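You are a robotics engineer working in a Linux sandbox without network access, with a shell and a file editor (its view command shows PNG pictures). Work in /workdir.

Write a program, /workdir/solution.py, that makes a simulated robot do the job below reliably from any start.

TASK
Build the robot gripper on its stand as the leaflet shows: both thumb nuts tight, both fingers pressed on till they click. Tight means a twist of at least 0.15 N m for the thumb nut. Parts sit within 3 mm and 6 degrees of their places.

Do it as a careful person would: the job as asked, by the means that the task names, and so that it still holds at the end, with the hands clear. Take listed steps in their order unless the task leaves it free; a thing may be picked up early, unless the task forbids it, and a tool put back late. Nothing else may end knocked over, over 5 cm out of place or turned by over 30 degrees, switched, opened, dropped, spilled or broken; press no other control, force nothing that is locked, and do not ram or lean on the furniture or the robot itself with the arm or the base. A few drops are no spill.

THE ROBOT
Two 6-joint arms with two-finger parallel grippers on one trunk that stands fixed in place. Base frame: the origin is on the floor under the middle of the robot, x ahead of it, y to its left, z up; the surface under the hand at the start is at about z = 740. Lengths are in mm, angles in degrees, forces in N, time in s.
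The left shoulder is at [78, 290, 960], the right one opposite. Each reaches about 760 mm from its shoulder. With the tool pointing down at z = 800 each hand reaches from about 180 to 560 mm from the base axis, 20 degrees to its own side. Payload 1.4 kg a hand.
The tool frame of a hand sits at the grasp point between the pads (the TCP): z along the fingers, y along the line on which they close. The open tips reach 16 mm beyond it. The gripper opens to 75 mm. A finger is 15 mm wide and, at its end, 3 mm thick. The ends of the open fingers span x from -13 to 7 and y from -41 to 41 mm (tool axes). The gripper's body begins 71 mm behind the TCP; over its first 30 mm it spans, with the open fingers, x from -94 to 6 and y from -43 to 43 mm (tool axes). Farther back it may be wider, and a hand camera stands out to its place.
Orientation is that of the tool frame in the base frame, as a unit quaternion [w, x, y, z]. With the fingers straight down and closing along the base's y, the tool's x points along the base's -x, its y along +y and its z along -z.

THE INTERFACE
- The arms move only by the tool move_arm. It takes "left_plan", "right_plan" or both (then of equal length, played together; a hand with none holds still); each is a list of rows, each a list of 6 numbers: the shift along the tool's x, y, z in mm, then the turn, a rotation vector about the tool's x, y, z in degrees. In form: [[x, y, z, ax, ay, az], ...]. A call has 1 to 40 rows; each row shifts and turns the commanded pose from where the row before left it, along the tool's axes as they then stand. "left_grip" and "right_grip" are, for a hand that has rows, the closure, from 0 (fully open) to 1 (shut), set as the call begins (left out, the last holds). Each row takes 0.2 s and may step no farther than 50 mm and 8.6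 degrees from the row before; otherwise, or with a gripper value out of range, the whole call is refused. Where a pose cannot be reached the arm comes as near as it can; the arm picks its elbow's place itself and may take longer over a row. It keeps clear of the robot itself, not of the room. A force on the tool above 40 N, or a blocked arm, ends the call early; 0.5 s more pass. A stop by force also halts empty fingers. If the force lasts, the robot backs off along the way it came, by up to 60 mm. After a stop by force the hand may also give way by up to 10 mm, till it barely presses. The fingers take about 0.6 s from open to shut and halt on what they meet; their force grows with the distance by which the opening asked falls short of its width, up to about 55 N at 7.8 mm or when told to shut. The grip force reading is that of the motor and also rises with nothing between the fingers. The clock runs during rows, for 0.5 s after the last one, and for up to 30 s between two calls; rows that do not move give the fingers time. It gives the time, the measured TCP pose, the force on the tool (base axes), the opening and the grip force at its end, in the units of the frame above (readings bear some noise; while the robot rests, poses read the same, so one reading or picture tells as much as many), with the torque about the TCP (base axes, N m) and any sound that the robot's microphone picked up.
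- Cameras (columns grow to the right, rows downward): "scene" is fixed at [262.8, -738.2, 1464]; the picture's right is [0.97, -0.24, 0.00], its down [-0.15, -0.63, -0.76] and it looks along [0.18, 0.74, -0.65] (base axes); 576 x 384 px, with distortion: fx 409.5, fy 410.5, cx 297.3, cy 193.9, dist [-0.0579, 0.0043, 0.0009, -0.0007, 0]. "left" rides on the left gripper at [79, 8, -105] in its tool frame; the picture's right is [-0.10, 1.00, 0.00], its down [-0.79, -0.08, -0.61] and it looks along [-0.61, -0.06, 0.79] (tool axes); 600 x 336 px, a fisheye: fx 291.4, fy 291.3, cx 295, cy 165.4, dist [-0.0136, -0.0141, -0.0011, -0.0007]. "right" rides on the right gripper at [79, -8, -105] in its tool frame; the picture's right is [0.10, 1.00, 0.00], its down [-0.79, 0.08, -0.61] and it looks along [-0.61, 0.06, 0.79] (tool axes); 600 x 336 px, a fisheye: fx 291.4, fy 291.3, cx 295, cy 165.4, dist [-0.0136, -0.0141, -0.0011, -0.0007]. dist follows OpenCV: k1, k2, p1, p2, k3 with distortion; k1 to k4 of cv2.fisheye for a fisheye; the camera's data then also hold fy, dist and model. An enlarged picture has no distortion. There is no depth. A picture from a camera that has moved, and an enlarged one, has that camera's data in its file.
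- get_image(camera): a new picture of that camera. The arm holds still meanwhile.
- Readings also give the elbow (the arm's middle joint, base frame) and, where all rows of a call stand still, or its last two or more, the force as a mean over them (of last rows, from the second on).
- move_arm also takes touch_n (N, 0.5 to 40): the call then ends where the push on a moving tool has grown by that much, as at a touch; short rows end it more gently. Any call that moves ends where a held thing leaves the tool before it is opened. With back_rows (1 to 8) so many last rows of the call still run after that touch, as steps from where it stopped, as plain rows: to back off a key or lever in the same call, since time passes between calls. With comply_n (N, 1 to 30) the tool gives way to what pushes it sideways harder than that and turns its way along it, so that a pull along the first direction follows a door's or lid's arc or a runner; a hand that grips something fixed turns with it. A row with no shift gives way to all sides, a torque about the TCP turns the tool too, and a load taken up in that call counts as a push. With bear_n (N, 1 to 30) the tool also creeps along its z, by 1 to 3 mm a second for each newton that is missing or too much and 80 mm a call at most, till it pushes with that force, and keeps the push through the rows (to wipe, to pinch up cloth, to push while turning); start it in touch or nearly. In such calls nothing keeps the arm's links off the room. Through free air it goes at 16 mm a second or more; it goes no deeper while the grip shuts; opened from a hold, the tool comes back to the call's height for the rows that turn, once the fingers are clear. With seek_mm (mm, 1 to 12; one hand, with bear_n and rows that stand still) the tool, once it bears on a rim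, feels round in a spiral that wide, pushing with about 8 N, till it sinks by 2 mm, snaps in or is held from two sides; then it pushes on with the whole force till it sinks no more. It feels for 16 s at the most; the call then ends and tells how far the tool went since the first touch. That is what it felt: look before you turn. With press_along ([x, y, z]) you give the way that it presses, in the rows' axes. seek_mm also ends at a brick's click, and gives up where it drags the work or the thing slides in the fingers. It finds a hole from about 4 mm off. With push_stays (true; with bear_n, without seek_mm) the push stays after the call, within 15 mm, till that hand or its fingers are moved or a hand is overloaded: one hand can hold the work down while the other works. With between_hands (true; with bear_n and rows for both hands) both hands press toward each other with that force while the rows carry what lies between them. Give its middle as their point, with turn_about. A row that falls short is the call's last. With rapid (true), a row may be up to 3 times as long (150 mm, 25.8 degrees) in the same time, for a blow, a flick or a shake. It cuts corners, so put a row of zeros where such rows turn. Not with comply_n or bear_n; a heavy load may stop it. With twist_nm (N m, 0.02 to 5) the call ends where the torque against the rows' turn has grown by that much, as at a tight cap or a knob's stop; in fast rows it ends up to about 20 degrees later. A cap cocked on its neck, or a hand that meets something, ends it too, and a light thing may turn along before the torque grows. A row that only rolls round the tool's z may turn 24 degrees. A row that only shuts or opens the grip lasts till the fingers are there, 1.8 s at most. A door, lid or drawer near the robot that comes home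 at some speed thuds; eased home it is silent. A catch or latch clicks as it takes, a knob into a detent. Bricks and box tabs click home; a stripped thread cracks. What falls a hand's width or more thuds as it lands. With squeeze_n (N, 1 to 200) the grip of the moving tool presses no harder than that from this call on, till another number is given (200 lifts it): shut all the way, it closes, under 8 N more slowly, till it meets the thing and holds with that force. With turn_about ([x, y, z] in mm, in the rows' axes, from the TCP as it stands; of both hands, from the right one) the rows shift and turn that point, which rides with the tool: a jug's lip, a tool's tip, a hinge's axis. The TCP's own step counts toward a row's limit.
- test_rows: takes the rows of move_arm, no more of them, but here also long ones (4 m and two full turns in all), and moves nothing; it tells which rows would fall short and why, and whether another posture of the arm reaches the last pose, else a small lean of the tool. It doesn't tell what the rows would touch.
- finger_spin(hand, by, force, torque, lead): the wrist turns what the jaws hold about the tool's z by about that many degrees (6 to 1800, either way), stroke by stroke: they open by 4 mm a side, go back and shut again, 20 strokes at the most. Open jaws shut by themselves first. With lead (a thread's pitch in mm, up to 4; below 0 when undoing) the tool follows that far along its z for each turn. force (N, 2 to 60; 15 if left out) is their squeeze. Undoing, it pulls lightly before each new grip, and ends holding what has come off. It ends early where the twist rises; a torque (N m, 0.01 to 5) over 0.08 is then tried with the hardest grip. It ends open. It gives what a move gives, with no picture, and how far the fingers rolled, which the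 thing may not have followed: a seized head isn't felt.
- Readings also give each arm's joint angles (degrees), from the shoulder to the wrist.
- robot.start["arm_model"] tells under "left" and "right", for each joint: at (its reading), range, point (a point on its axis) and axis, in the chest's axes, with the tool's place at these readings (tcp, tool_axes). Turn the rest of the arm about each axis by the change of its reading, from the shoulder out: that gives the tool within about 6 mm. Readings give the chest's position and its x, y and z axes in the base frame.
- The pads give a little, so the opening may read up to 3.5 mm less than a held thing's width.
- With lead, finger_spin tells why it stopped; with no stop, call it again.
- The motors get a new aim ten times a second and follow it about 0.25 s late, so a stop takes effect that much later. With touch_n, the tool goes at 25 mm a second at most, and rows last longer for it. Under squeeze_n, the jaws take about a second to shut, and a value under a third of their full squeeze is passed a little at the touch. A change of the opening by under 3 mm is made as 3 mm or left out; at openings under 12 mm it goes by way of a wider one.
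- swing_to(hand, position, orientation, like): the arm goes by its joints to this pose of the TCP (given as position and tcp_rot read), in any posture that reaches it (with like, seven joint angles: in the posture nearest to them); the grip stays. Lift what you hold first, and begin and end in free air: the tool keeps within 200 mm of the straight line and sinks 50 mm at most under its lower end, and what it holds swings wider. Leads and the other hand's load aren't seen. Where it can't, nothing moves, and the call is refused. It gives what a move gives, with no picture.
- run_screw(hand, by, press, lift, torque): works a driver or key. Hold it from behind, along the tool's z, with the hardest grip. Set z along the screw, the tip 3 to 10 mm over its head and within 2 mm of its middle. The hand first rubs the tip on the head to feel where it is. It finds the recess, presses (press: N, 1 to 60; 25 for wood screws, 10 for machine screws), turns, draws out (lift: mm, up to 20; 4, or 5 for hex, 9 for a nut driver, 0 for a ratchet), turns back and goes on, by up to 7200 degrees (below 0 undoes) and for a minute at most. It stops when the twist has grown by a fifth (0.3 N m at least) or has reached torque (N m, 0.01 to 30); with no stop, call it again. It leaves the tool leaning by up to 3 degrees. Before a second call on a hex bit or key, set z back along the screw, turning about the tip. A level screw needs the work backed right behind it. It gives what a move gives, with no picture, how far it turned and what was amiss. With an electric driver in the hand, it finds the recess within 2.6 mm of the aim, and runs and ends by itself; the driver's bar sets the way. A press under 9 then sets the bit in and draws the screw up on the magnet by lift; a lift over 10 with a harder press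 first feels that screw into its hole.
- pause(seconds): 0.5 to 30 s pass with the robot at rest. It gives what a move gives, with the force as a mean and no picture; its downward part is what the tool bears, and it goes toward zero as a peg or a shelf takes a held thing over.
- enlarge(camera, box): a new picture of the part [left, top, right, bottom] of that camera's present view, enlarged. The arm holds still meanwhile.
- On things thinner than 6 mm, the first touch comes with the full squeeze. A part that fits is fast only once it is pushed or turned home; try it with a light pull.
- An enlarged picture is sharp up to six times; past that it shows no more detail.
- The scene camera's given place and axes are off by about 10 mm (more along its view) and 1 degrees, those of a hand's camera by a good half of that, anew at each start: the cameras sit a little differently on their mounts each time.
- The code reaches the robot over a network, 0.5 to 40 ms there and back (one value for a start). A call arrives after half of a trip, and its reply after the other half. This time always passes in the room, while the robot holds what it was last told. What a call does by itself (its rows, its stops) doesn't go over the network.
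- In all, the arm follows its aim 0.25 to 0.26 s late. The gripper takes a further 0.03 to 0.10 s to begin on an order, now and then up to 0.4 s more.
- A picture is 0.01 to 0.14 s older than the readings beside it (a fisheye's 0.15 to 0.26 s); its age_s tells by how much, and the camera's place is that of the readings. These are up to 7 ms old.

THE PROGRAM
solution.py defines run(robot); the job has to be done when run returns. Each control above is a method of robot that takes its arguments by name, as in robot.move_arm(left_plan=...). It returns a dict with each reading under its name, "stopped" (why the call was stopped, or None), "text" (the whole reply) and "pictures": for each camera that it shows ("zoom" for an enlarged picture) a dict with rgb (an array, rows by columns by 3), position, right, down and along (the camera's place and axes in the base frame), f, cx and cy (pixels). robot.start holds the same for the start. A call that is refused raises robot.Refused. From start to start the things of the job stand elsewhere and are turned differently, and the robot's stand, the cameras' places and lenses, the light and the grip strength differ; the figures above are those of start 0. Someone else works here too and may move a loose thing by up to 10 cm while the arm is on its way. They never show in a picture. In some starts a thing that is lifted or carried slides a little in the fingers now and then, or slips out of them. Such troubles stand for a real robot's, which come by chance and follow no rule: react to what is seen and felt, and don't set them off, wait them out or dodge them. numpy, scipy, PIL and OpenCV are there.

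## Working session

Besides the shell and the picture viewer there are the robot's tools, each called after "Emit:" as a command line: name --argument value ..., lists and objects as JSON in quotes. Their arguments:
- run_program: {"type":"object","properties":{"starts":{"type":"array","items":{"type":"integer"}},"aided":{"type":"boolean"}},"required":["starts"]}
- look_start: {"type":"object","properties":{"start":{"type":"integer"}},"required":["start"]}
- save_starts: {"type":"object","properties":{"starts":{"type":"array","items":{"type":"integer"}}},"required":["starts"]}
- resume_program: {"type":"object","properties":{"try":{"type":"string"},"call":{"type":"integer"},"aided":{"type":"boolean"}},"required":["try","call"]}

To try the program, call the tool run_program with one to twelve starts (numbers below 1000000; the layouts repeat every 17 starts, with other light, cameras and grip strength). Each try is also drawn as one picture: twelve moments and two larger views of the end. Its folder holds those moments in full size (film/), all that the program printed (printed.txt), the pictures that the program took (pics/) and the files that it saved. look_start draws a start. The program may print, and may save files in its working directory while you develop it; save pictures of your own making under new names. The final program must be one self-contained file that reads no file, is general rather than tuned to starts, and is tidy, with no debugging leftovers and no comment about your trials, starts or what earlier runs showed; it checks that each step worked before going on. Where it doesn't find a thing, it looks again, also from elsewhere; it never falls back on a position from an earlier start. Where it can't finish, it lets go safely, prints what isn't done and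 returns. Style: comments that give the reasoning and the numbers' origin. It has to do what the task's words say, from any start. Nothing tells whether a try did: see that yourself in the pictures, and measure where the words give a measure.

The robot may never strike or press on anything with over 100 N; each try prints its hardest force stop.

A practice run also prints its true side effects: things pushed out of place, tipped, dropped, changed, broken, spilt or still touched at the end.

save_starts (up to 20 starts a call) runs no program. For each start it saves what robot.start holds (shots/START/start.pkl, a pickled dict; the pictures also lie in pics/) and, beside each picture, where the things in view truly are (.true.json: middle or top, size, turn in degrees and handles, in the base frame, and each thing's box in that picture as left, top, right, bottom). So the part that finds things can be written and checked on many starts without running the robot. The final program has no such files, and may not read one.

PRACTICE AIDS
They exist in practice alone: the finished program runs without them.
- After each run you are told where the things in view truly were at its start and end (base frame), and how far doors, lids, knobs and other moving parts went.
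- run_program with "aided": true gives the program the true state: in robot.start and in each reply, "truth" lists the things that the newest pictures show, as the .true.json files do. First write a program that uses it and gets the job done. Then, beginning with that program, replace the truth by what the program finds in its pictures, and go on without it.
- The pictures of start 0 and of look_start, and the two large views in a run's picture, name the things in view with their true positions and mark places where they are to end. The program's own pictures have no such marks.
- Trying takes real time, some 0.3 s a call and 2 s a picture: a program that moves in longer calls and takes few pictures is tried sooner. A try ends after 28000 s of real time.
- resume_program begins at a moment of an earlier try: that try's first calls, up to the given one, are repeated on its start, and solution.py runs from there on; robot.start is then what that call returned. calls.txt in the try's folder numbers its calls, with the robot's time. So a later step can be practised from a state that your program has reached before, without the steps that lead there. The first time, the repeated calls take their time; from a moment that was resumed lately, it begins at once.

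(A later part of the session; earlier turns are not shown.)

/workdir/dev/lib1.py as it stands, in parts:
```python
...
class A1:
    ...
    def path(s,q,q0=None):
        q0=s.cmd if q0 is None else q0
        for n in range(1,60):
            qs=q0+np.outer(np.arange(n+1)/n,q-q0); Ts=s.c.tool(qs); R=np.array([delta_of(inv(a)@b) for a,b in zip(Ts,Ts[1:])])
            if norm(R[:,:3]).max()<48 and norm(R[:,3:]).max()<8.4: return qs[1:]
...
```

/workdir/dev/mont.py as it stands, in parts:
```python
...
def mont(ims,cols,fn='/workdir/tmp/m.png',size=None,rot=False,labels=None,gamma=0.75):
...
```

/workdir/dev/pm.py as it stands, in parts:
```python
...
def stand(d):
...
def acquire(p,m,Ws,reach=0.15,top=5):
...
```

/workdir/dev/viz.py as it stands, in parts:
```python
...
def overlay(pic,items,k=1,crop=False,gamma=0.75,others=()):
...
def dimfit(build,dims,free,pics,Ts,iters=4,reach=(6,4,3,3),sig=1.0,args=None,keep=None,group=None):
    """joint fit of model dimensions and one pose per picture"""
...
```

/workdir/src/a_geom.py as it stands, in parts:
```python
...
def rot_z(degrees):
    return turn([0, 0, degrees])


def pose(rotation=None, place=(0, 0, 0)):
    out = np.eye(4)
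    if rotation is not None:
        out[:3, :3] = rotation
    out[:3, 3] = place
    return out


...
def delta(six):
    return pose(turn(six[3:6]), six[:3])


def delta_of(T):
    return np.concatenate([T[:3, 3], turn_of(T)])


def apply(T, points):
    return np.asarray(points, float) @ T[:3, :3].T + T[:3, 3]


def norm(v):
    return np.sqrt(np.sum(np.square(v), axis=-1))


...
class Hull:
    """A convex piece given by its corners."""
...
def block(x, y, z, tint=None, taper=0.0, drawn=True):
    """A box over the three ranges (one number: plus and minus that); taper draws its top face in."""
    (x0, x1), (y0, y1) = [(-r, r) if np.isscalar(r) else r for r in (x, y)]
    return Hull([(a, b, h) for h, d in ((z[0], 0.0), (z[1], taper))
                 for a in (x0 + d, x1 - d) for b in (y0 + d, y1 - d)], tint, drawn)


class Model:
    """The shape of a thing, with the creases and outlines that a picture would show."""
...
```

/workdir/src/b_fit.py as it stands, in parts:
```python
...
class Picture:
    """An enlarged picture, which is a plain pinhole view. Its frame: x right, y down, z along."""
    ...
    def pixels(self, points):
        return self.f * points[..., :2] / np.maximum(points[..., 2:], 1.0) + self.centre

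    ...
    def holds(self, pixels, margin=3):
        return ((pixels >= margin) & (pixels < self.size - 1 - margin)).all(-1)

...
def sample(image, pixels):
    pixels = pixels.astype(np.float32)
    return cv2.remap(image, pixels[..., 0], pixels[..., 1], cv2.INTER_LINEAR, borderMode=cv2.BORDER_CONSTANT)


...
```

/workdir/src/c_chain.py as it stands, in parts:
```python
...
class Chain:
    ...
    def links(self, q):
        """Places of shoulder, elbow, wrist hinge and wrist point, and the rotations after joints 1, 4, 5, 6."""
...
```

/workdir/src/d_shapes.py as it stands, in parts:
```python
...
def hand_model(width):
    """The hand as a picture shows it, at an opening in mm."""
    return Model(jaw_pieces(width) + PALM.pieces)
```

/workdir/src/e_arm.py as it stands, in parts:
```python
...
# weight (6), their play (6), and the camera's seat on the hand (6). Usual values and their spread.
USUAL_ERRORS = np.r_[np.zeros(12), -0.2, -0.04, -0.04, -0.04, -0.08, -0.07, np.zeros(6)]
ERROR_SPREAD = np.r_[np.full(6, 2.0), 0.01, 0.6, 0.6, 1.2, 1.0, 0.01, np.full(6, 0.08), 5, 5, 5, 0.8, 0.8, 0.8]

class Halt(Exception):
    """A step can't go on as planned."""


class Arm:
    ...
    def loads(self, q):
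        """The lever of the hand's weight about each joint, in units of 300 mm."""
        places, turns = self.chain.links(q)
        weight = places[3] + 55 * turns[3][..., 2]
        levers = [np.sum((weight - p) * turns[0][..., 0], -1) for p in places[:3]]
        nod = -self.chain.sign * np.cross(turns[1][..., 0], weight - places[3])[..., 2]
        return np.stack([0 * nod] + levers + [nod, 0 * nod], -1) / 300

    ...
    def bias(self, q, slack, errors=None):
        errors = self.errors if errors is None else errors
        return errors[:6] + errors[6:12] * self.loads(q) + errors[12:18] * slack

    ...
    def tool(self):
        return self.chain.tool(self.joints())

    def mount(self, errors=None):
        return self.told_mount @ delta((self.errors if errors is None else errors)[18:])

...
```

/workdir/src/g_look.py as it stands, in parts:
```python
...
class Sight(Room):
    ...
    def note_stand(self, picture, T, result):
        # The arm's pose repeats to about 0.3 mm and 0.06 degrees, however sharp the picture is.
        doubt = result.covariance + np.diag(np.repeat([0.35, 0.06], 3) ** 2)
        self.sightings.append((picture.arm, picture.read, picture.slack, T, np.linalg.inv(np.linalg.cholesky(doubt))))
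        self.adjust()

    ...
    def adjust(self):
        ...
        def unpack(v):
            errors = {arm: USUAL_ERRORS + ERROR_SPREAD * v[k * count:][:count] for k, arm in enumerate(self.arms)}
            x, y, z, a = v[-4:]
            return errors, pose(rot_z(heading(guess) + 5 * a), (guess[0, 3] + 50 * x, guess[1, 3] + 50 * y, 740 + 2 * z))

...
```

```bash
cd /workdir; cat > dev/calan.py <<'E'
import sys; sys.path[:0]=['/workdir/src','/workdir/dev']
from g_look import *
import pickle
np.set_printoptions(precision=2,suppress=True,linewidth=170)
class R: pass
D=[]
for i in range(9):
    d=pickle.load(open(f'runs/013_start{i}/survey.pkl','rb')); d.pop('shots')
    r=R(); r.start=d['start']; d['arms']={s:Arm(r,s) for s in ('left','right')}; D.append(d)
def linearise(d,feat):
    """rows for both arms + stand; linearised about the run's solution"""
    out=[]; stand=d['stand']
    for k,(side,arm) in enumerate(d['arms'].items()):
        e=d['errors'][k]; mount=arm.mount(e)
        for s in d['sight']:
            if s[0]!=side: continue
            q,slack,T=s[1:4]; b=arm.bias(q,slack,e)
            f=lambda dq,dm,ds: delta_of(inv(arm.chain.tool(q+b+dq)@arm.told_mount@delta(e[18:]+dm)@T)@stand@delta(ds))
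            z=np.zeros(6); r0=f(z,z,z)
            Jq,Jm,Js=[np.array([(f(*[1e-3*u if j==w else z for j in range(3)])-r0)/1e-3 for u in np.eye(6)]).T for w in range(3)]
            out.append(dict(k=k,r=r0-Jq@b-Jm@e[18:],Jq=Jq,Jm=Jm,Js=Js[:,[0,1,2,5]],W=s[4],q=q,slack=slack,load=arm.loads(q),arm=arm,T=T))
        for s in d['jaws']:
            if s[0]!=side: continue
            f=lambda dm: delta_of(inv(arm.told_mount@delta(e[18:]+dm)@s[1])); r0=f(np.zeros(6))
            Jm=np.array([(f(1e-3*u)-r0)/1e-3 for u in np.eye(6)]).T
            out.append(dict(k=k,r=r0-Jm@e[18:],Jq=None,Jm=Jm,W=s[2]))
    return out
L=[linearise(d,None) for d in D]
def evaluate(feats,verbose=False,mount=[5,5,9,.6,.6,.6]):
    # feats: list of (fn(row)->6 vector, mean6, sd6)
    n=6*len(feats)+6; mean=np.r_[np.concatenate([np.broadcast_to(f[1],6) for f in feats]),np.zeros(6)]; sd=np.r_[np.concatenate([np.broadcast_to(f[2],6) for f in feats]),mount]
    loo=[];ev=0;X=[]
    for d,rows in zip(D,L):
        m=np.r_[mean,mean,0,0,740-d['stand'][2,3],0]; s=np.r_[sd,sd,50,50,1,5]+1e-4
        A=[];y=[]
        for r in rows:
            a=np.zeros((6,2*n+4)); o=r['k']*n
            if r['Jq'] is not None:
                for j,f in enumerate(feats): a[:,o+6*j:o+6*j+6]=r['Jq']*f[0](r)
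                a[:,-4:]=r['Js']
            a[:,o+n-6:o+n]=r['Jm']; A.append(a); y.append(-r['r']-a@m)
        def solve(skip):
            H=np.diag(s**-2.);g=np.zeros(len(s)); w=np.ones(len(rows))
            for it in range(3):
                H=np.diag(s**-2.)+sum(w[i]*(r['W']@A[i]).T@(r['W']@A[i]) for i,r in enumerate(rows) if i!=skip)
                g=sum(w[i]*(r['W']@A[i]).T@(r['W']@y[i]) for i,r in enumerate(rows) if i!=skip)
                x=np.linalg.solve(H,g); w=np.array([1/(1+(norm(r['W']@(y[i]-A[i]@x))/6)**2) for i,r in enumerate(rows)])
            return x
        x=solve(-1)+m; X+=[x[:n],x[n:2*n]]
        for i,r in enumerate(rows):
            if r['Jq'] is not None: loo.append(y[i]-A[i]@solve(i))
    loo=np.array(loo); X=np.array(X)
    print('LOO median',np.median(norm(loo[:,:3])).round(2),np.median(norm(loo[:,3:])).round(3),'p90',np.percentile(norm(loo[:,:3]),90).round(2))
    if verbose:
        for j in range(len(feats)+1): print('  mean',X[:,6*j:6*j+6].mean(0),'sd',X[:,6*j:6*j+6].std(0))
    return loo
one=(lambda r:np.ones(6),0,2.0)
load=(lambda r:r['load'],[0,.4,.6,1.2,.6,0],[0,.4,.8,1,1.3,0])
sl=(lambda r:r['slack'],[-.17,-.05,0,-.02,-.1,-.1],.08)
sg=(lambda r:np.tanh(r['load']/0.02),0,[0,.3,.3,.3,.3,0])
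if __name__=='__main__':
    evaluate([one,load,sl],True)
    evaluate([one,load,sl,sg],True)
    sc=(lambda r:(r['q']-[0,40,80,60,90,0])/57,0,1.0)
    evaluate([one,load,sl,sg,sc],True)
    evaluate([one,load,sl,sg,(lambda r:np.sin(np.radians(r['q'])),0,1),(lambda r:np.cos(np.radians(r['q'])),0,1)],True)
E
python dev/calan.py
```

```text
LOO median 2.19 0.44 p90 3.73
  mean [-0.34 -0.39 -0.94 -0.43 -0.07 -0.04] sd [1.41 0.47 0.66 2.51 1.35 2.04]
  mean [0.   0.47 0.92 1.23 0.7  0.  ] sd [0.   0.2  0.79 0.59 1.62 0.  ]
  mean [-0.16 -0.05  0.   -0.02 -0.11 -0.11] sd [0.04 0.06 0.05 0.05 0.11 0.04]
  mean [ 0.17 -2.71  0.85 -0.08  0.06 -0.14] sd [3.19 2.92 8.1  0.44 0.43 0.45]
LOO median 2.4 0.438 p90 3.97
  mean [-0.33 -0.41 -0.86 -0.42 -0.07 -0.04] sd [1.41 0.46 0.66 2.47 1.34 2.04]
  mean [0.   0.49 0.86 1.07 0.43 0.  ] sd [0.   0.18 0.75 0.58 1.54 0.  ]
  mean [-0.16 -0.05  0.01 -0.01 -0.11 -0.11] sd [0.04 0.06 0.04 0.04 0.11 0.04]
  mean [ 0.   -0.01 -0.02  0.03  0.03  0.  ] sd [0.   0.01 0.01 0.11 0.1  0.  ]
  mean [ 0.19 -2.72  0.87 -0.08  0.05 -0.13] sd [3.19 2.91 8.11 0.44 0.42 0.45]
LOO median 2.73 0.472 p90 5.03
  mean [-0.37 -0.65 -0.6  -0.57 -0.03  0.  ] sd [1.39 0.62 0.86 2.41 1.33 2.06]
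  mean [0.   0.53 0.88 1.04 0.43 0.  ] sd [0.   0.24 0.75 0.53 0.68 0.  ]
  mean [-0.16 -0.05  0.02 -0.01 -0.1  -0.09] sd [0.04 0.06 0.06 0.05 0.1  0.08]
  mean [ 0.   -0.01 -0.01  0.02  0.01  0.  ] sd [0.   0.01 0.02 0.11 0.15 0.  ]
  mean [ 0.12 -0.17 -0.17 -0.12  0.01 -0.02] sd [0.16 0.35 0.3  0.25 0.41 0.06]
  mean [ 0.17 -2.7   0.91 -0.07  0.05 -0.13] sd [3.2  2.87 8.11 0.45 0.41 0.45]
LOO median 3.14 0.531 p90 5.79
  mean [ 0.   -0.67 -0.61 -0.5  -0.06  0.1 ] sd [1.46 1.12 0.75 2.27 1.39 2.08]
  mean [0.   0.53 1.   1.05 0.44 0.  ] sd [0.   0.22 0.68 0.39 0.64 0.  ]
  mean [-0.16 -0.04  0.02 -0.01 -0.09 -0.1 ] sd [0.04 0.06 0.07 0.05 0.09 0.09]
  mean [ 0.   -0.02 -0.01  0.04 -0.05  0.  ] sd [0.   0.03 0.02 0.1  0.19 0.  ]
  mean [-0.01 -0.14 -0.1  -0.1   0.08 -0.02] sd [0.37 0.51 0.43 0.42 0.83 0.12]
  mean [-0.34  0.12  0.19 -0.05  0.07 -0.1 ] sd [0.55 0.88 0.37 0.43 0.38 0.13]
  mean [ 0.2  -2.72  0.93 -0.07  0.03 -0.12] sd [3.19 2.85 8.12 0.43 0.42 0.44]
```

```bash
cd /workdir; cat > dev/calan2.py <<'E'
from calan import *
# global fit with shared parameters
def build(feats,shared,mount=[4,4,9,.5,.5,.5]):
    n=6*len(feats)+6; mean=np.r_[np.concatenate([np.broadcast_to(f[1],6) for f in feats]),np.zeros(6)]; sd=np.r_[np.concatenate([np.broadcast_to(f[2],6) for f in feats]),mount]
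    per=2*n+4; ns=shared(L[0][0]).shape[1]; N=per*len(D)+ns
    A=[];y=[];W=[];S=[]
    for i,(d,rows) in enumerate(zip(D,L)):
        m=np.r_[mean,mean,0,0,740-d['stand'][2,3],0]; S.append(np.r_[sd,sd,50,50,0.3,5]+1e-4)
        for r in rows:
            a=np.zeros((6,per)); o=r['k']*n
            if r['Jq'] is not None:
                for j,f in enumerate(feats): a[:,o+6*j:o+6*j+6]=r['Jq']*f[0](r)
                a[:,-4:]=r['Js']
            a[:,o+n-6:o+n]=r['Jm']; b=np.zeros((6,N)); b[:,i*per:(i+1)*per]=a; b[:,-ns:]=shared(r)
            A.append(r['W']@b); y.append(r['W']@(-r['r']-a@m))
    s=np.r_[np.concatenate(S),np.full(ns,10.)]; A=np.array(A);y=np.array(y); w=np.ones(len(A))
    for it in range(4):
        B=(A*np.sqrt(w)[:,None,None]).reshape(-1,N); H=B.T@B+np.diag(s**-2.); x=np.linalg.solve(H,B.T@(y*np.sqrt(w)[:,None]).ravel())
        res=y-A@x; w=1/(1+(norm(res)/6)**2)
    print('cost',(36*np.log(1+(norm(res)/6)**2)).sum().round(),'prior',((x/s)**2).sum().round(),'logdet',(np.linalg.slogdet(H)[1]+2*np.log(s).sum()).round(),'n',res.size)
    print(' shared',x[-ns:]); print(' sd    ',np.sqrt(np.diag(np.linalg.inv(H)))[-ns:])
    X=x[:-ns].reshape(-1,per); X=np.vstack([X[:,:n],X[:,n:2*n]])+mean
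    for j in range(len(feats)+1): print('  mean',X[:,6*j:6*j+6].mean(0),'sd',X[:,6*j:6*j+6].std(0))
def jaw(r): return np.eye(6) if r['Jq'] is None else np.zeros((6,6))
def levers(r):
    if r['Jq'] is None: return np.zeros((6,4))
    p,t=r['arm'].chain.links(r['q']); ex=t[0][:,0]
    return np.c_[r['Jq'][:,1]*((p[1]-p[0])@ex)/300, r['Jq'][:,1]*((p[2]-p[1])@ex)/300, r['Jq'][:,2]*((p[2]-p[1])@ex)/300, r['Jq'][:,3]*((p[3]-p[2])@ex)/300]
def scale(r):
    if r['Jq'] is None: return np.zeros((6,1))
    return np.r_[inv(r['T'])[:3,3]/100,0,0,0][:,None]
def handx(r):
    if r['Jq'] is None: return np.zeros((6,2))
    p,t=r['arm'].chain.links(r['q']); sg=r['arm'].chain.sign; out=[]
    for k in (0,1):
        w=t[3][:,k]*100/300; l=np.zeros(6); l[3]=w@t[0][:,0]; l[4]=-sg*np.cross(t[1][:,0],w)[2]; l[5]=-sg*np.cross(t[2][:,2],w)[2]; out.append(r['Jq']@l)
    return np.array(out).T
F=[one,load,sl]
build(F,lambda r:np.zeros((6,1)))
build(F,jaw)
build(F,lambda r:np.c_[jaw(r),scale(r)])
build(F,lambda r:np.c_[jaw(r),scale(r),levers(r),handx(r)])
E
cd /workdir; PYTHONPATH=dev python dev/calan2.py
```

```text
Traceback (most recent call last):
  File "/workdir/dev/calan2.py", line 1, in <module>
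    from calan import *
  File "/workdir/dev/calan.py", line 2, in <module>
    from g_look import *
  File "/workdir/src/g_look.py", line 1, in <module>
    from f_space import *
  File "/workdir/src/f_space.py", line 1, in <module>
    from e_arm import *
  File "/workdir/src/e_arm.py", line 1, in <module>
    from d_shapes import *
  File "/workdir/src/d_shapes.py", line 1, in <module>
    from c_chain import *
  File "/workdir/src/c_chain.py", line 1, in <module>
    from b_fit import *
  File "/workdir/src/b_fit.py", line 1, in <module>
    from a_geom import *
  File "/workdir/src/a_geom.py", line 1, in <module>
    import cv2
ModuleNotFoundError: No module named 'cv2'
```

```bash
cd /workdir; echo $PYTHONPATH; python dev/calan2.py
```

```text
cost 2299.0 prior 288.0 logdet 2074.0 n 1080
 shared [0.]
 sd     [10.]
  mean [-0.34 -0.34 -0.92 -0.47 -0.07 -0.04] sd [1.42 0.44 0.65 2.44 1.35 2.04]
  mean [0.   0.45 0.93 1.17 0.73 0.  ] sd [0.   0.2  0.77 0.6  1.61 0.  ]
  mean [-0.16 -0.05  0.   -0.02 -0.11 -0.11] sd [0.04 0.06 0.05 0.05 0.11 0.05]
  mean [ 0.19 -2.75  0.88 -0.08  0.05 -0.13] sd [3.16 2.96 8.06 0.44 0.41 0.42]
cost 2230.0 prior 283.0 logdet 2133.0 n 1080
 shared [-0.39  0.37 -0.99 -0.02 -0.11 -0.02]
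 sd     [0.09 0.12 0.15 0.08 0.08 0.14]
  mean [-0.33 -0.23 -0.85 -0.54 -0.07 -0.04] sd [1.43 0.43 0.65 2.44 1.35 2.04]
  mean [0.   0.41 0.91 0.93 0.43 0.  ] sd [0.   0.2  0.76 0.62 1.56 0.  ]
  mean [-0.16 -0.06 -0.01 -0.02 -0.11 -0.1 ] sd [0.04 0.06 0.05 0.05 0.1  0.04]
  mean [ 0.6  -2.    0.41 -0.04 -0.02 -0.06] sd [3.17 3.   8.04 0.44 0.41 0.41]
cost 2145.0 prior 279.0 logdet 2148.0 n 1080
 shared [ 0.47  0.36 -2.67 -0.03 -0.1  -0.02  0.59]
 sd     [0.12 0.12 0.23 0.08 0.08 0.14 0.06]
  mean [-0.35 -0.16 -0.83 -0.49 -0.07 -0.08] sd [1.45 0.42 0.68 2.44 1.35 2.05]
  mean [0.   0.4  0.76 0.91 0.21 0.  ] sd [0.   0.2  0.82 0.69 1.55 0.  ]
  mean [-0.17 -0.06 -0.   -0.03 -0.1  -0.11] sd [0.03 0.06 0.05 0.05 0.09 0.04]
  mean [ 0.58 -1.64 -1.45 -0.03 -0.02 -0.06] sd [3.17 3.01 8.04 0.44 0.41 0.42]
cost 2126.0 prior 281.0 logdet 2202.0 n 1080
 shared [ 0.52  0.28 -2.76 -0.01 -0.07 -0.02  0.59 -0.13 -0.25 -0.16 -0.87  0.08 -0.07]
 sd     [0.13 0.13 0.24 0.08 0.09 0.14 0.06 0.08 0.28 0.27 0.46 0.05 0.04]
  mean [-0.36 -0.07 -0.78 -0.48 -0.07 -0.09] sd [1.45 0.43 0.68 2.44 1.35 2.05]
  mean [0.   0.53 0.85 1.1  0.15 0.  ] sd [0.   0.2  0.82 0.67 1.57 0.  ]
  mean [-0.17 -0.05 -0.01 -0.03 -0.1  -0.11] sd [0.03 0.06 0.05 0.06 0.09 0.04]
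  mean [ 0.54 -1.56 -1.55 -0.01 -0.04 -0.07] sd [3.18 3.   8.03 0.44 0.41 0.43]
```

```bash
cd /workdir; python - <<'E'
s=open('src/e_arm.py').read()
a=s.index("USUAL_ERRORS ="); b=s.index("class Halt")
s=s[:a]+'''USUAL_ERRORS = np.array([[0, 0, 0, 0, 0, 0], [0, 0.45, 0.9, 1.1, 0.5, 0], [-0.16, -0.05, 0, -0.02, -0.11, -0.11],
                         [0, 0, 0, 0, 0, 0]]).ravel()
ERROR_SPREAD = np.array([[1.6, 0.7, 1.2, 2.5, 1.5, 2.2], [0.01, 0.3, 0.8, 0.7, 1.6, 0.01], [0.05] * 6,
                         [4, 4, 9, 0.5, 0.5, 0.5]]).ravel()


'''+s[b:]
open('src/e_arm.py','w').write(s)
s=open('src/g_look.py').read()
s=s.replace("about 0.3 mm and 0.06 degrees, however","about 0.6 mm and 0.1 degrees, however").replace("[0.35, 0.06]","[0.6, 0.1]").replace("740 + 2 * z","740 + 0.7 * z")
open('src/g_look.py','w').write(s)
E
cat > dev/sv.py <<'E'
import sys; sys.path[:0]=['/workdir/src','/workdir/dev']
from viz import *
from g_look import *
import json,glob
def load(i):
    d=pickle.load(open(f'/workdir/runs/{"012" if i==10 else "013"}_start{i}/survey.pkl','rb')); pics=[]
    for s in d['shots']:
        p=Picture.__new__(Picture); p.rgb=s['rgb'];p.f=s['f'];p.centre=s['centre'];p.size=np.array(p.rgb.shape[1::-1]);p._slopes=None;p.pose=s['pose'];p.hand=(hand_model(round(s['width'],1)),inv(s['mount'])); pics.append(p)
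    return pics,d['stand']
def truth(i):
    out={}
    for f in glob.glob(f'/workdir/shots/{i}/pics/*.true.json'):
        for t in json.load(open(f))['things']: out[(t['name'],tuple(t['centre']))]=t
    return list(out.values())
E
python - <<'E'
import sys; sys.path[:0]=['/workdir/dev']
from sv import *
# top-down mosaics
ims=[]
for i in (0,1,2,3,4,5,6,7,8,10):
    pics,stand=load(i)
    X,Y=np.meshgrid(np.arange(950,100,-2.),np.arange(750,-750,-2.),indexing='ij'); P=np.stack([X,Y,0*X+740],-1)
    acc=np.zeros(X.shape+(3,)); best=np.zeros(X.shape)
    for p in pics:
        c=apply(inv(p.pose),P); px=p.pixels(c); ok=p.holds(px)&(c[...,2]>0)
        T=inv(p.hand[1]); ok&=~np.isfinite(p.hand[0].hit(T[:3,3],c.reshape(-1,3)@T[:3,:3].T)[0]).reshape(X.shape)
        w=ok*(p.pose[2,3]-740)/norm(c)**2; m=w>best; best[m]=w[m]; acc[m]=sample(p.rgb,px)[m]
    im=acc.astype(np.uint8); 
    for q in apply(stand,[[0,0,0],[0,190,0],[-225,190,0],[225,190,0]]): cv2.circle(im,(int((750-q[1])/2),int((950-q[0])/2)),3,(255,0,0),-1)
    ims.append(im)
mont(ims,3,size=620,labels=(0,1,2,3,4,5,6,7,8,10))
E
```

```text
(no output)
```

View /workdir/tmp/m.png

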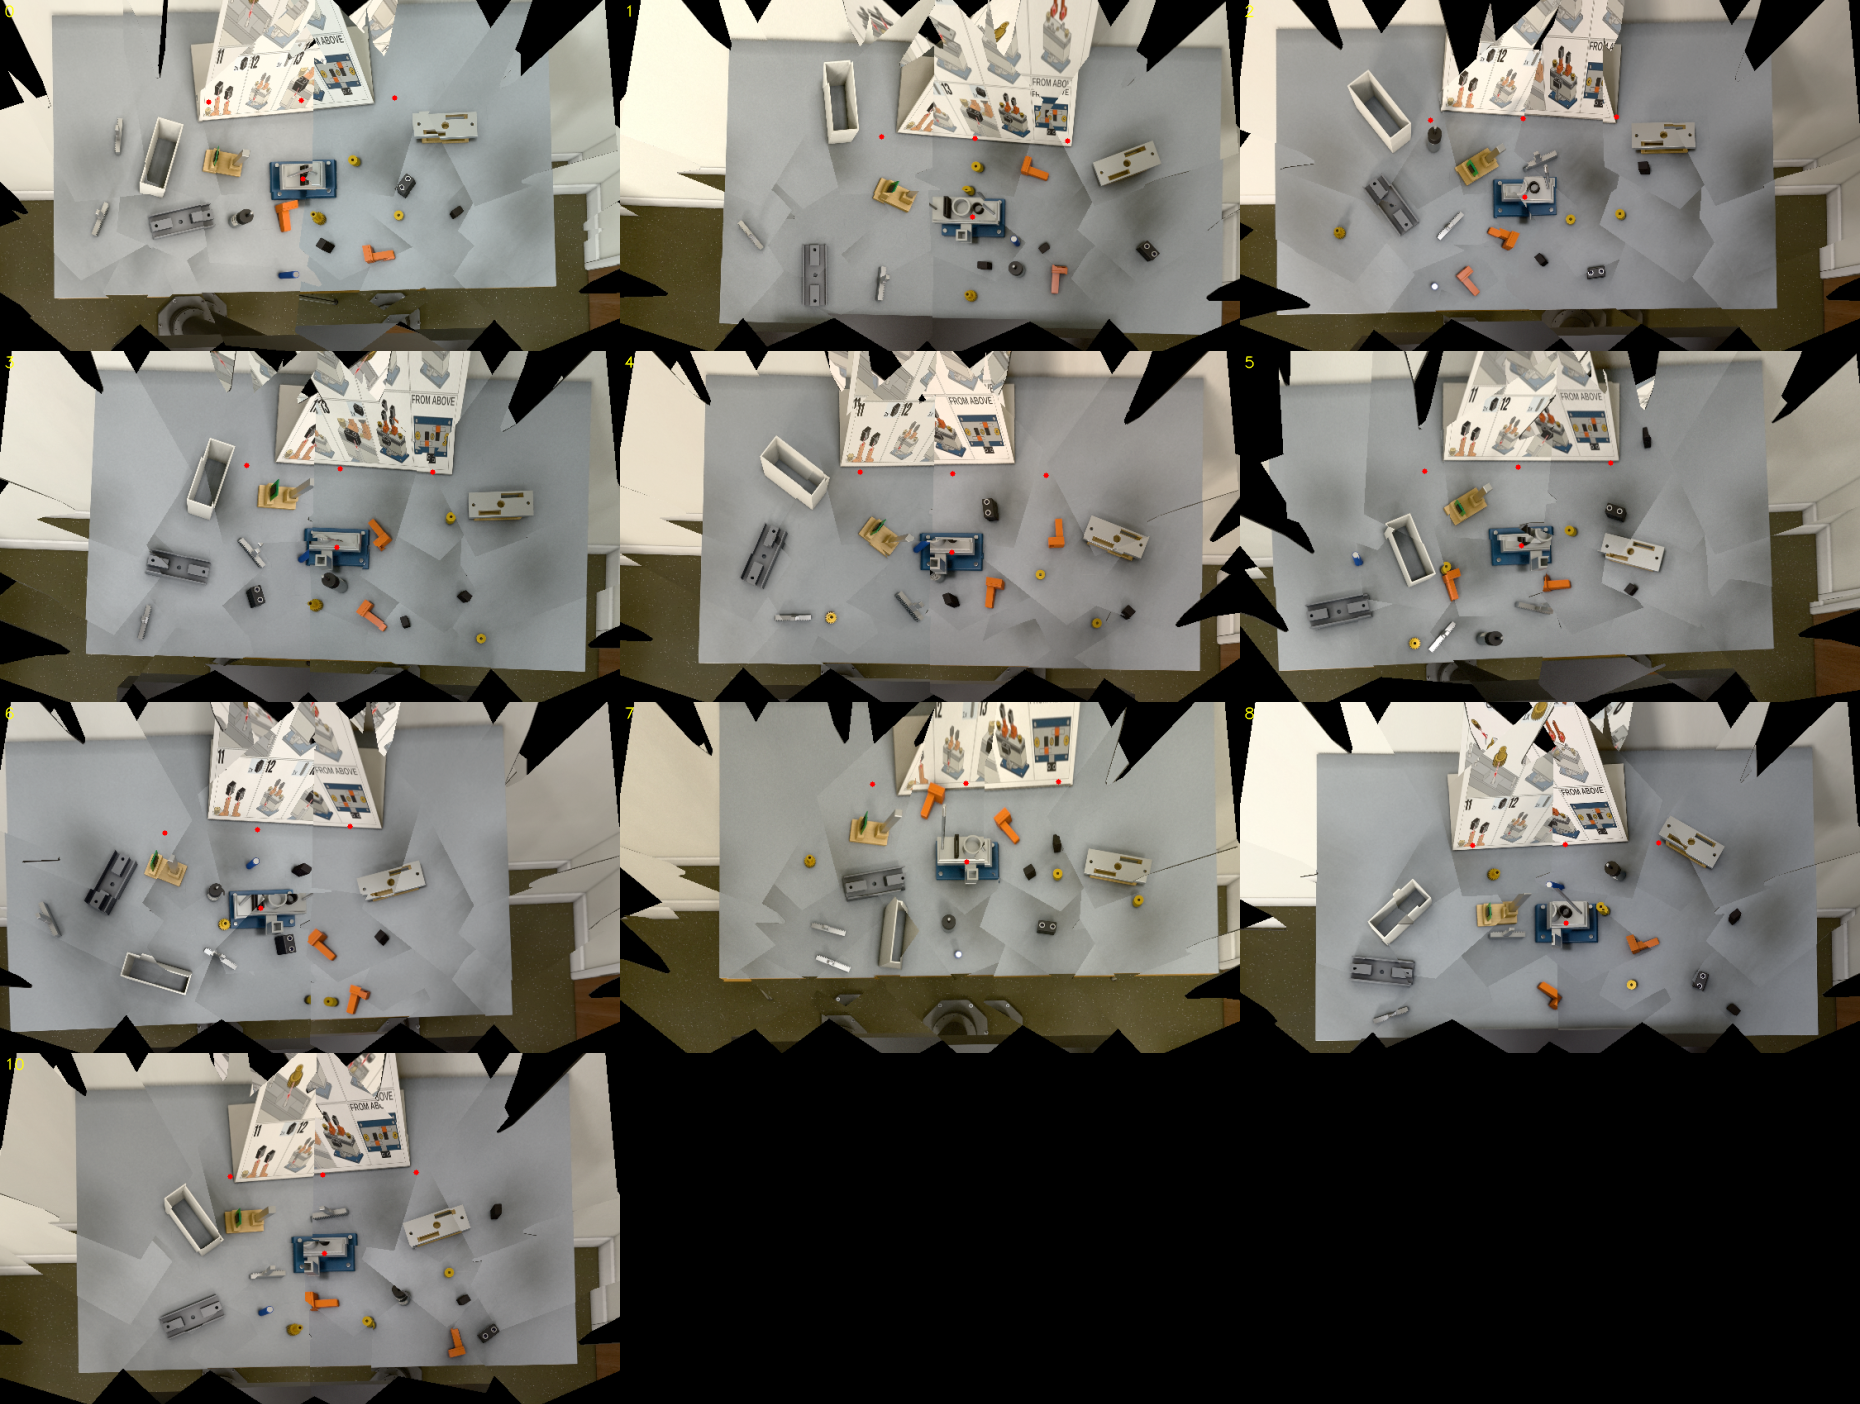

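```bash
cd /workdir; python - <<'E'
import sys; sys.path[:0]=['/workdir/dev']
from sv import *
d=pickle.load(open('runs/006_start10/shots.pkl','rb'))
print(type(d),len(d)); 
k=list(d)[0] if isinstance(d,dict) else 0
print({a:(type(b).__name__) for a,b in d[k].items()} if isinstance(d[k],dict) else [type(x) for x in d[k]])
print([s.get('name') if isinstance(s,dict) else s[0] for s in d])
E
grep -n "def acquire" -A25 dev/pm.py; grep -n "rack" -A8 dev/pm.py | head -40
```

```text
<class 'list'> 32
[<class 'dict'>, <class 'dict'>, <class 'numpy.ndarray'>]
[{'name': 'stand', 'centre': [470, -65, 790], 'size': [150, 100, 120]}, {'name': 'stand', 'centre': [470, -65, 790], 'size': [150, 100, 120]}, {'name': 'stand', 'centre': [470, -65, 790], 'size': [150, 100, 120]}, {'name': 'gear motor', 'centre': [358.0, -232.0, 769.0], 'size': [30.0, 30.0, 58.0], 'yaw': -120.0, 'tilt': 0, 'foot_top_z': [740.0, 798.0], 'box': [318, 143, 330, 160]}, {'name': 'finger pad', 'centre': [350.0, -371.0, 753.0], 'size': [16.0, 23.0, 26.0], 'yaw': 30.0, 'tilt': 0, 'foot_top_z': [740.0, 766.0], 'box': [353, 112, 361, 124]}, {'name': 'thumb nut', 'centre': [414.0, -339.0, 749.0], 'size': [22.0, 22.0, 18.0], 'yaw': -4.0, 'tilt': 0, 'foot_top_z': [740.0, 758.0], 'box': [326, 109, 335, 117]}, {'name': 'thumb nut', 'centre': [297.0, -153.0, 749.0], 'size': [22.0, 22.0, 18.0], 'yaw': -134.0, 'tilt': 0, 'foot_top_z': [740.0, 758.0], 'box': [319, 184, 327, 194]}, {'name': 'gear motor', 'centre': [358.0, -232.0, 769.0], 'size': [30.0, 30.0, 58.0], 'yaw': -120.0, 'tilt': 0, 'foot_top_z': [740.0, 798.0], 'box': [318, 143, 330, 160]}, {'name': 'finger pad', 'centre': [350.0, -371.0, 753.0], 'size': [16.0, 23.0, 26.0], 'yaw': 30.0, 'tilt': 0, 'foot_top_z': [740.0, 766.0], 'box': [353, 112, 361, 124]}, {'name': 'finger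 pad', 'centre': [554.0, -453.0, 753.0], 'size': [16.0, 23.0, 26.0], 'yaw': -90.0, 'tilt': 0, 'foot_top_z': [740.0, 766.0], 'box': [311, 52, 321, 65]}, {'name': 'thumb nut', 'centre': [414.0, -339.0, 749.0], 'size': [22.0, 22.0, 18.0], 'yaw': -4.0, 'tilt': 0, 'foot_top_z': [740.0, 758.0], 'box': [326, 109, 335, 117]}, {'name': 'gripper finger', 'centre': [251.0, -350.0, 748.0], 'size': [18.0, 36.0, 66.0], 'yaw': 13.0, 'tilt': 96, 'foot_top_z': [735.0, 760.0], 'box': [371, 136, 397, 157]}, {'name': 'thumb nut', 'centre': [297.0, -153.0, 749.0], 'size': [22.0, 22.0, 18.0], 'yaw': -134.0, 'tilt': 0, 'foot_top_z': [740.0, 758.0], 'box': [319, 184, 327, 194]}, {'name': 'slotted cover', 'centre': [519.0, -314.0, 761.0], 'size': [144.0, 56.0, 6.0], 'yaw': -73.0, 'tilt': 0, 'foot_top_z': [758.0, 764.0], 'box': [275, 72, 314, 123]}, {'name': 'finger pad', 'centre': [554.0, -453.0, 753.0], 'size': [16.0, 23.0, 26.0], 'yaw': -90.0, 'tilt': 0, 'foot_top_z': [740.0, 766.0], 'box': [311, 52, 321, 65]}, {'name': 'slotted cover', 'centre': [519.0, -314.0, 761.0], 'size': [144.0, 56.0, 6.0], 'yaw': -73.0, 'tilt': 0, 'foot_top_z': [758.0, 764.0], 'box': [275, 72, 314, 123]}, {'name': 'finger pad', 'centre': [350.0, -371.0, 753.0], 'size': [16.0, 23.0, 26.0], 'yaw': 30.0, 'tilt': 0, 'foot_top_z': [740.0, 766.0], 'box': [353, 112, 361, 124]}, {'name': 'finger pad', 'centre': [554.0, -453.0, 753.0], 'size': [16.0, 23.0, 26.0], 'yaw': -90.0, 'tilt': 0, 'foot_top_z': [740.0, 766.0], 'box': [311, 52, 321, 65]}, {'name': 'capacitor', 'centre': [326.0, 110.0, 755.0], 'size': [16.0, 16.0, 30.0], 'yaw': -106.0, 'tilt': 0, 'foot_top_z': [740.0, 770.0], 'box': [244, 257, 252, 265]}, {'name': 'brass pinion', 'centre': [282.0, 39.0, 750.0], 'size': [22.0, 22.0, 20.0], 'yaw': -92.0, 'tilt': 0, 'foot_top_z':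 [740.0, 760.0], 'box': [275, 245, 286, 257]}, {'name': 'toothed rack', 'centre': [416.0, 99.0, 757.0], 'size': [82.0, 12.0, 34.0], 'yaw': -89.0, 'tilt': 0, 'foot_top_z': [740.0, 774.0], 'box': [212, 221, 236, 251]}, {'name': 'f2', 'centre': [345, -55, 750], 'size': [60, 60, 20]}, {'name': 'capacitor', 'centre': [326.0, 110.0, 755.0], 'size': [16.0, 16.0, 30.0], 'yaw': -106.0, 'tilt': 0, 'foot_top_z': [740.0, 770.0], 'box': [244, 257, 252, 265]}, {'name': 'brass pinion', 'centre': [282.0, 39.0, 750.0], 'size': [22.0, 22.0, 20.0], 'yaw': -92.0, 'tilt': 0, 'foot_top_z': [740.0, 760.0], 'box': [275, 245, 286, 257]}, {'name': 'toothed rack', 'centre': [416.0, 99.0, 757.0], 'size': [82.0, 12.0, 34.0], 'yaw': -89.0, 'tilt': 0, 'foot_top_z': [740.0, 774.0], 'box': [212, 221, 236, 251]}, {'name': 'toothed rack', 'centre': [557.0, -59.0, 757.0], 'size': [82.0, 12.0, 34.0], 'yaw': 98.0, 'tilt': 0, 'foot_top_z': [740.0, 774.0], 'box': [212, 144, 234, 172]}, {'name': 'f2', 'centre': [345, -55, 750], 'size': [60, 60, 20]}, {'name': 'holder', 'centre': [550, 140, 770], 'size': [90, 60, 60]}, {'name': 'holder', 'centre': [550, 140, 770], 'size': [90, 60, 60]}, {'name': 'gripper shell', 'centre': [542.0, 272.0, 763.0], 'size': [144.0, 56.0, 46.0], 'yaw': 34.0, 'tilt': 0, 'foot_top_z': [740.0, 786.0], 'box': [102, 241, 170, 272]}, {'name': 'guide deck', 'centre': [321.0, 278.0, 748.0], 'size': [144.0, 56.0, 17.0], 'yaw': 111.0, 'tilt': 0, 'foot_top_z': [740.0, 757.0], 'box': [179, 285, 226, 353]}, {'name': 'guide deck', 'centre': [321.0, 278.0, 748.0], 'size': [144.0, 56.0, 17.0], 'yaw': 111.0, 'tilt': 0, 'foot_top_z': [740.0, 757.0], 'box': [179, 285, 226, 353]}]
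74:def acquire(p,m,Ws,reach=0.15,top=5):
75-    best=[]
76-    for W in Ws:
77-      for k in (0.95,1,1.05):
78-        T1=inv(p.told)@W; T1=pose(None,T1[:3,3]*(k-1))@T1
79-        T,s=best_shift(p,m,T1,p.f*reach,coarse=5); best.append((s,T))
80-    best.sort(key=lambda a:-a[0]); out=[]
81-    for s,T in best[:top]:
82-        f=fit([(p,m,None)],lambda v:[T@delta(v)],[8]*3+[3]*3,reaches=(24,14,10,6)); out.append((f.share,T@delta(f.values)))
83-    s,T=max(out,key=lambda a:a[0]); print(round(s,2),end=' '); return T
63:@reg('rack',a=41,y0=-6,y1=4,h=10,p0=-12,p1=2,py0=-6,py1=3,z1=22,q0=-10,q1=0,qy0=-5.5,qy1=2.5,z2=32.5,tp=1.2)
64-def _(g): return Model([block(g.a,(g.y0,g.y1),(0,g.h),'steel'),block((g.p0,g.p1),(g.py0,g.py1),(g.h,g.z1),'steel'),block((g.q0,g.q1),(g.qy0,g.qy1),(g.z1,g.z2),'steel'),block((g.q0,g.q1),(g.qy0,g.qy1),(g.z2,34),'steel',g.tp)])
65-@reg('finger',a=9,b=18,zg=15,zf=20,ba=5,b0=-1,b1=16,zt=64.5,tp=1.2,sa=5.5,s0=-14,s1=-5)
66-def _(g): return Model([block(g.a,g.b,(0,g.zf),'orange'),block(g.ba,(g.b0,g.b1),(g.zf,g.zt),'orange'),block(g.ba,(g.b0,g.b1),(g.zt,66),'orange',g.tp)],[block(g.sa,(g.s0,g.s1),(0,13))])
67-@reg('holder',x0=-22,x1=73,b=26,h=6,sa=7,sb=23,sh=16,mu=51,mo=12.5,mh=16,t=1.2,bw=17,bt=42,ct=4,cw=9,c0=18,c1=36,mw=7,mt=64.5,tp=1.2)
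68-def _(g): return Model([block((g.x0,g.x1),g.b,(0,g.h),'wood'),block(g.sa,g.sb,(g.h,g.sh),'wood'),block((g.mu-g.mo,g.mu+g.mo),g.mo,(g.h,g.mh),'wood'),block(g.t,g.bw,(6,g.bt),'green'),block(g.ct,g.cw,(g.c0,g.c1),'black'),
69-   block((g.mu-g.mw,g.mu+g.mw),g.mw,(6,g.mt),'steel'),block((g.mu-g.mw,g.mu+g.mw),g.mw,(g.mt,66),'steel',g.tp)])
70-def teeth(r0,r1,w0,w1,z,n=20):
71-    return [Hull(apply(pose(rot_z(k*360/n)),[(r,s*w,h) for r,w in((r0-0.3,w0),(r1,w1)) for s in(-1,1) for h in(0,z)]),'brass') for k in range(n)]
```

```bash
cd /workdir; cat > dev/cu.py <<'E'
from sv import *
CU=pickle.load(open('/workdir/runs/006_start10/shots.pkl','rb'))
def cu(i): return Picture(CU[i][1])
E
python - <<'E'
import sys; sys.path[:0]=['/workdir/dev']
from cu import *
mont([cu(i).rgb for i in (20,24,25,13,15,27)],3,rot=True,labels=(20,24,25,13,15,27))
E
```

```text
(no output)
```

View /workdir/tmp/m.png

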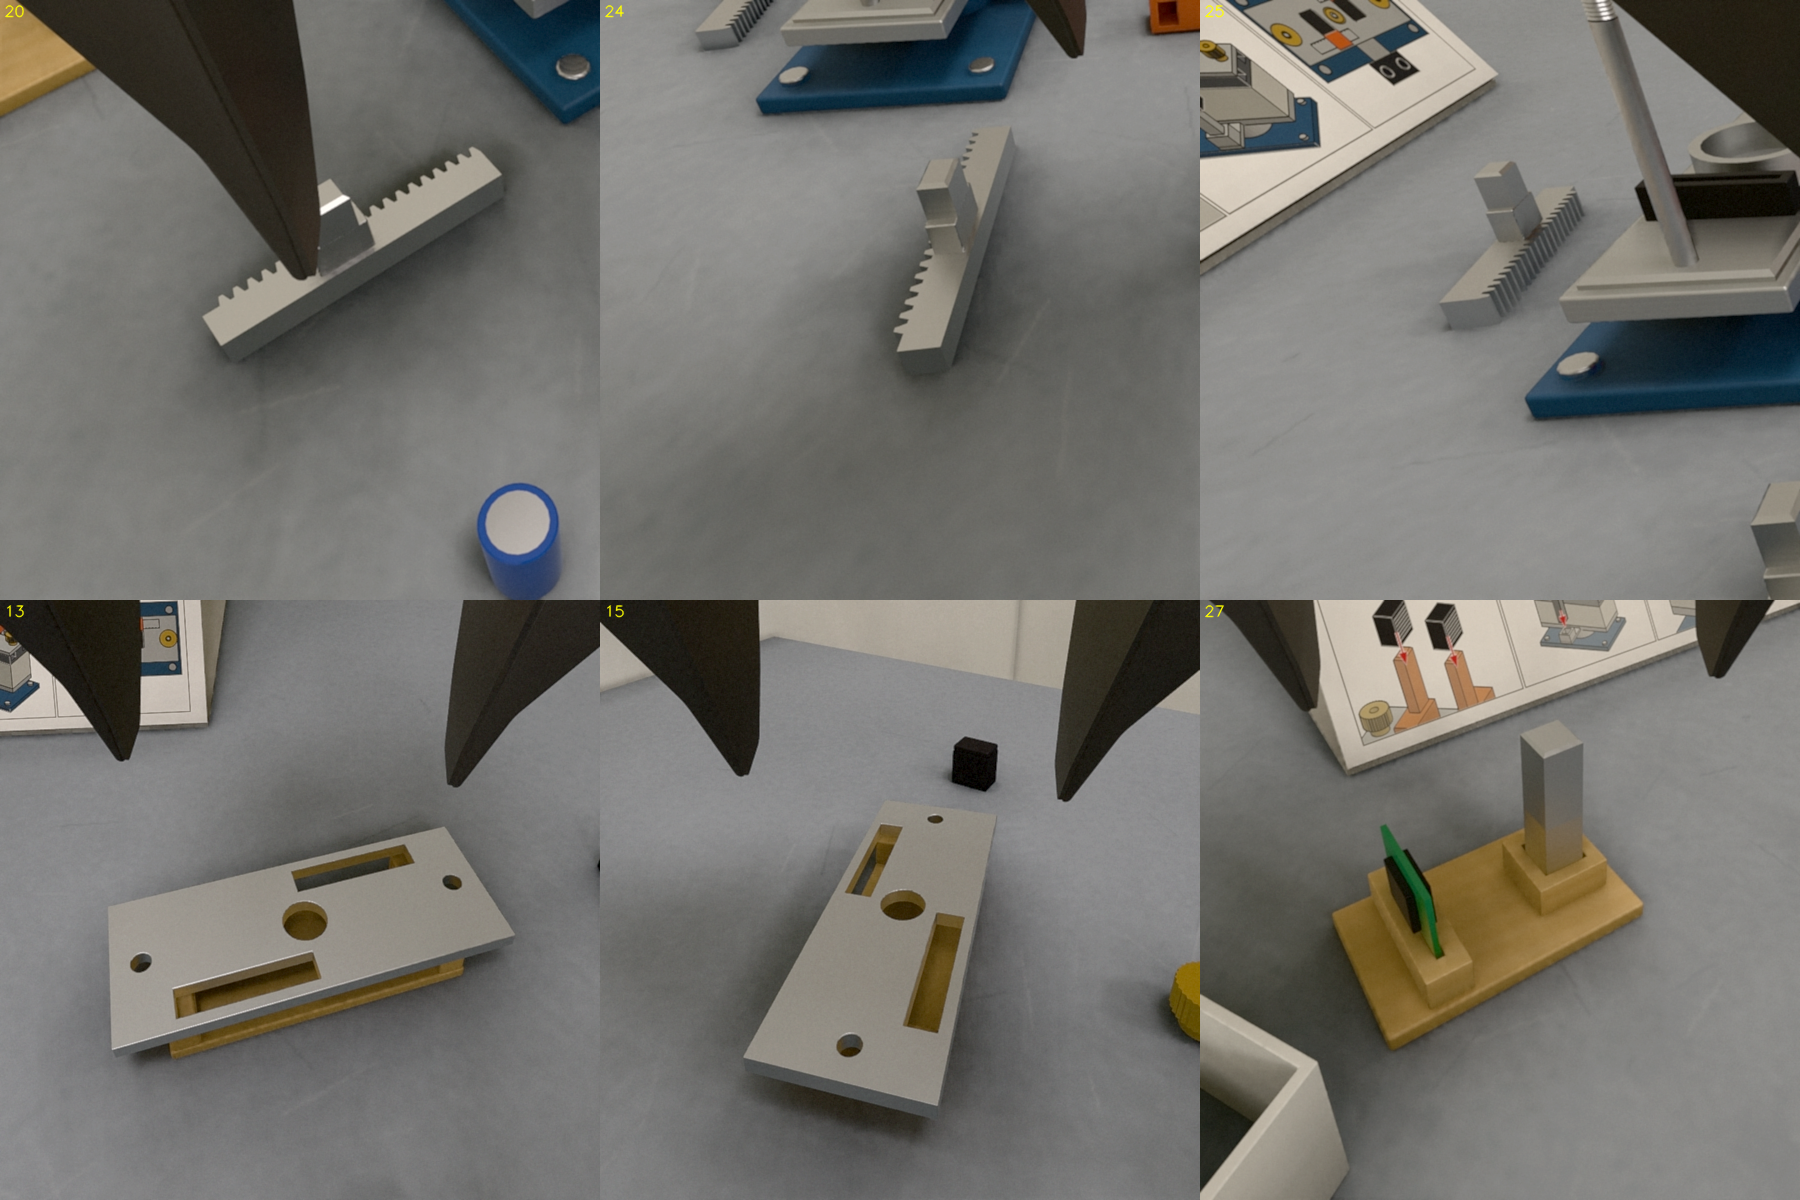

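```bash
cd /workdir; cat > dev/rackfit.py <<'E'
from cu import *
from pm import acquire
from types import SimpleNamespace as NS
def build(d):
    g=NS(**d)
    teeth=[Hull([(g.t0+k*g.tp+s*w,y,z) for y,w in ((g.y1-0.3,g.w0),(g.y2,g.w1)) for s in (-1,1) for z in (0,g.h)],'steel') for k in range(-9,10)] if d['teeth'] else []
    return Model([block(g.a,(g.y0,g.y1),(0,g.h),'steel'),block((g.p0,g.p1),(g.py0,g.py1),(g.h,g.z1),'steel'),block((g.q0,g.q1),(g.qy0,g.qy1),(g.z1,g.z2),'steel'),block((g.q0,g.q1),(g.qy0,g.qy1),(g.z2,34),'steel',g.c)]+teeth)
d=dict(a=41,y0=-6,y1=6,y2=8.5,h=10,p0=-13,p1=1,py0=-5.5,py1=3.5,z1=22,q0=-12,q1=0,qy0=-5,qy1=3,z2=32.8,c=1.2,t0=0,tp=3.927,w0=1.4,w1=0.5,teeth=0)
ids=(20,24,25); pics=[cu(i) for i in ids]; Ts=[]
for i,p in zip(ids,pics):
    t=CU[i][0]; Ts.append(acquire(p,build(d),[pose(rot_z(t['yaw']+a),t['centre'][:2]+[740]) for a in (-4,0,4,176,180,184)]))
d['teeth']=1
best=[]
for t0 in (0,1,2,3):
    m=build({**d,'t0':t0}); best.append((sum(fit([(p,m,None)],lambda v:[T@delta(v)],[1]*6,reaches=(4,3)).share for p,T in zip(pics,Ts)),t0))
print(best); d['t0']=max(best)[1]
d,Ts=dimfit(build,d,['y1','y2','h','p0','p1','py0','py1','z1','q0','q1','qy0','qy1','z2','c','t0','tp','w0','w1'],pics,Ts,iters=6,reach=(10,8,5,4,3))
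mont([overlay(p,[(build(d),T)],crop=800,gamma=1) for p,T in zip(pics,Ts)],3,rot=True,size=640)
E
python dev/rackfit.py
```

```text
0.51 0.57 0.55 [(1.4675006255448015, 0), (1.4316840820531895, 1), (1.4112260859569172, 2), (1.4245912615576444, 3)]
y1=6.57(0.15) y2=6.25(0.21) h=10.33(0.12) p0=-13.72(0.24) p1=3.02(0.25) py0=-4.15(0.13) py1=3.53(0.20) z1=21.75(0.19) q0=-11.68(0.32) q1=0.38(0.35) qy0=-4.48(0.15) qy1=3.31(0.10) z2=34.11(0.17) c=0.16(0.13) t0=-0.99(0.47) tp=4.09(0.15) w0=0.33(1.00) w1=0.21(0.86)
```

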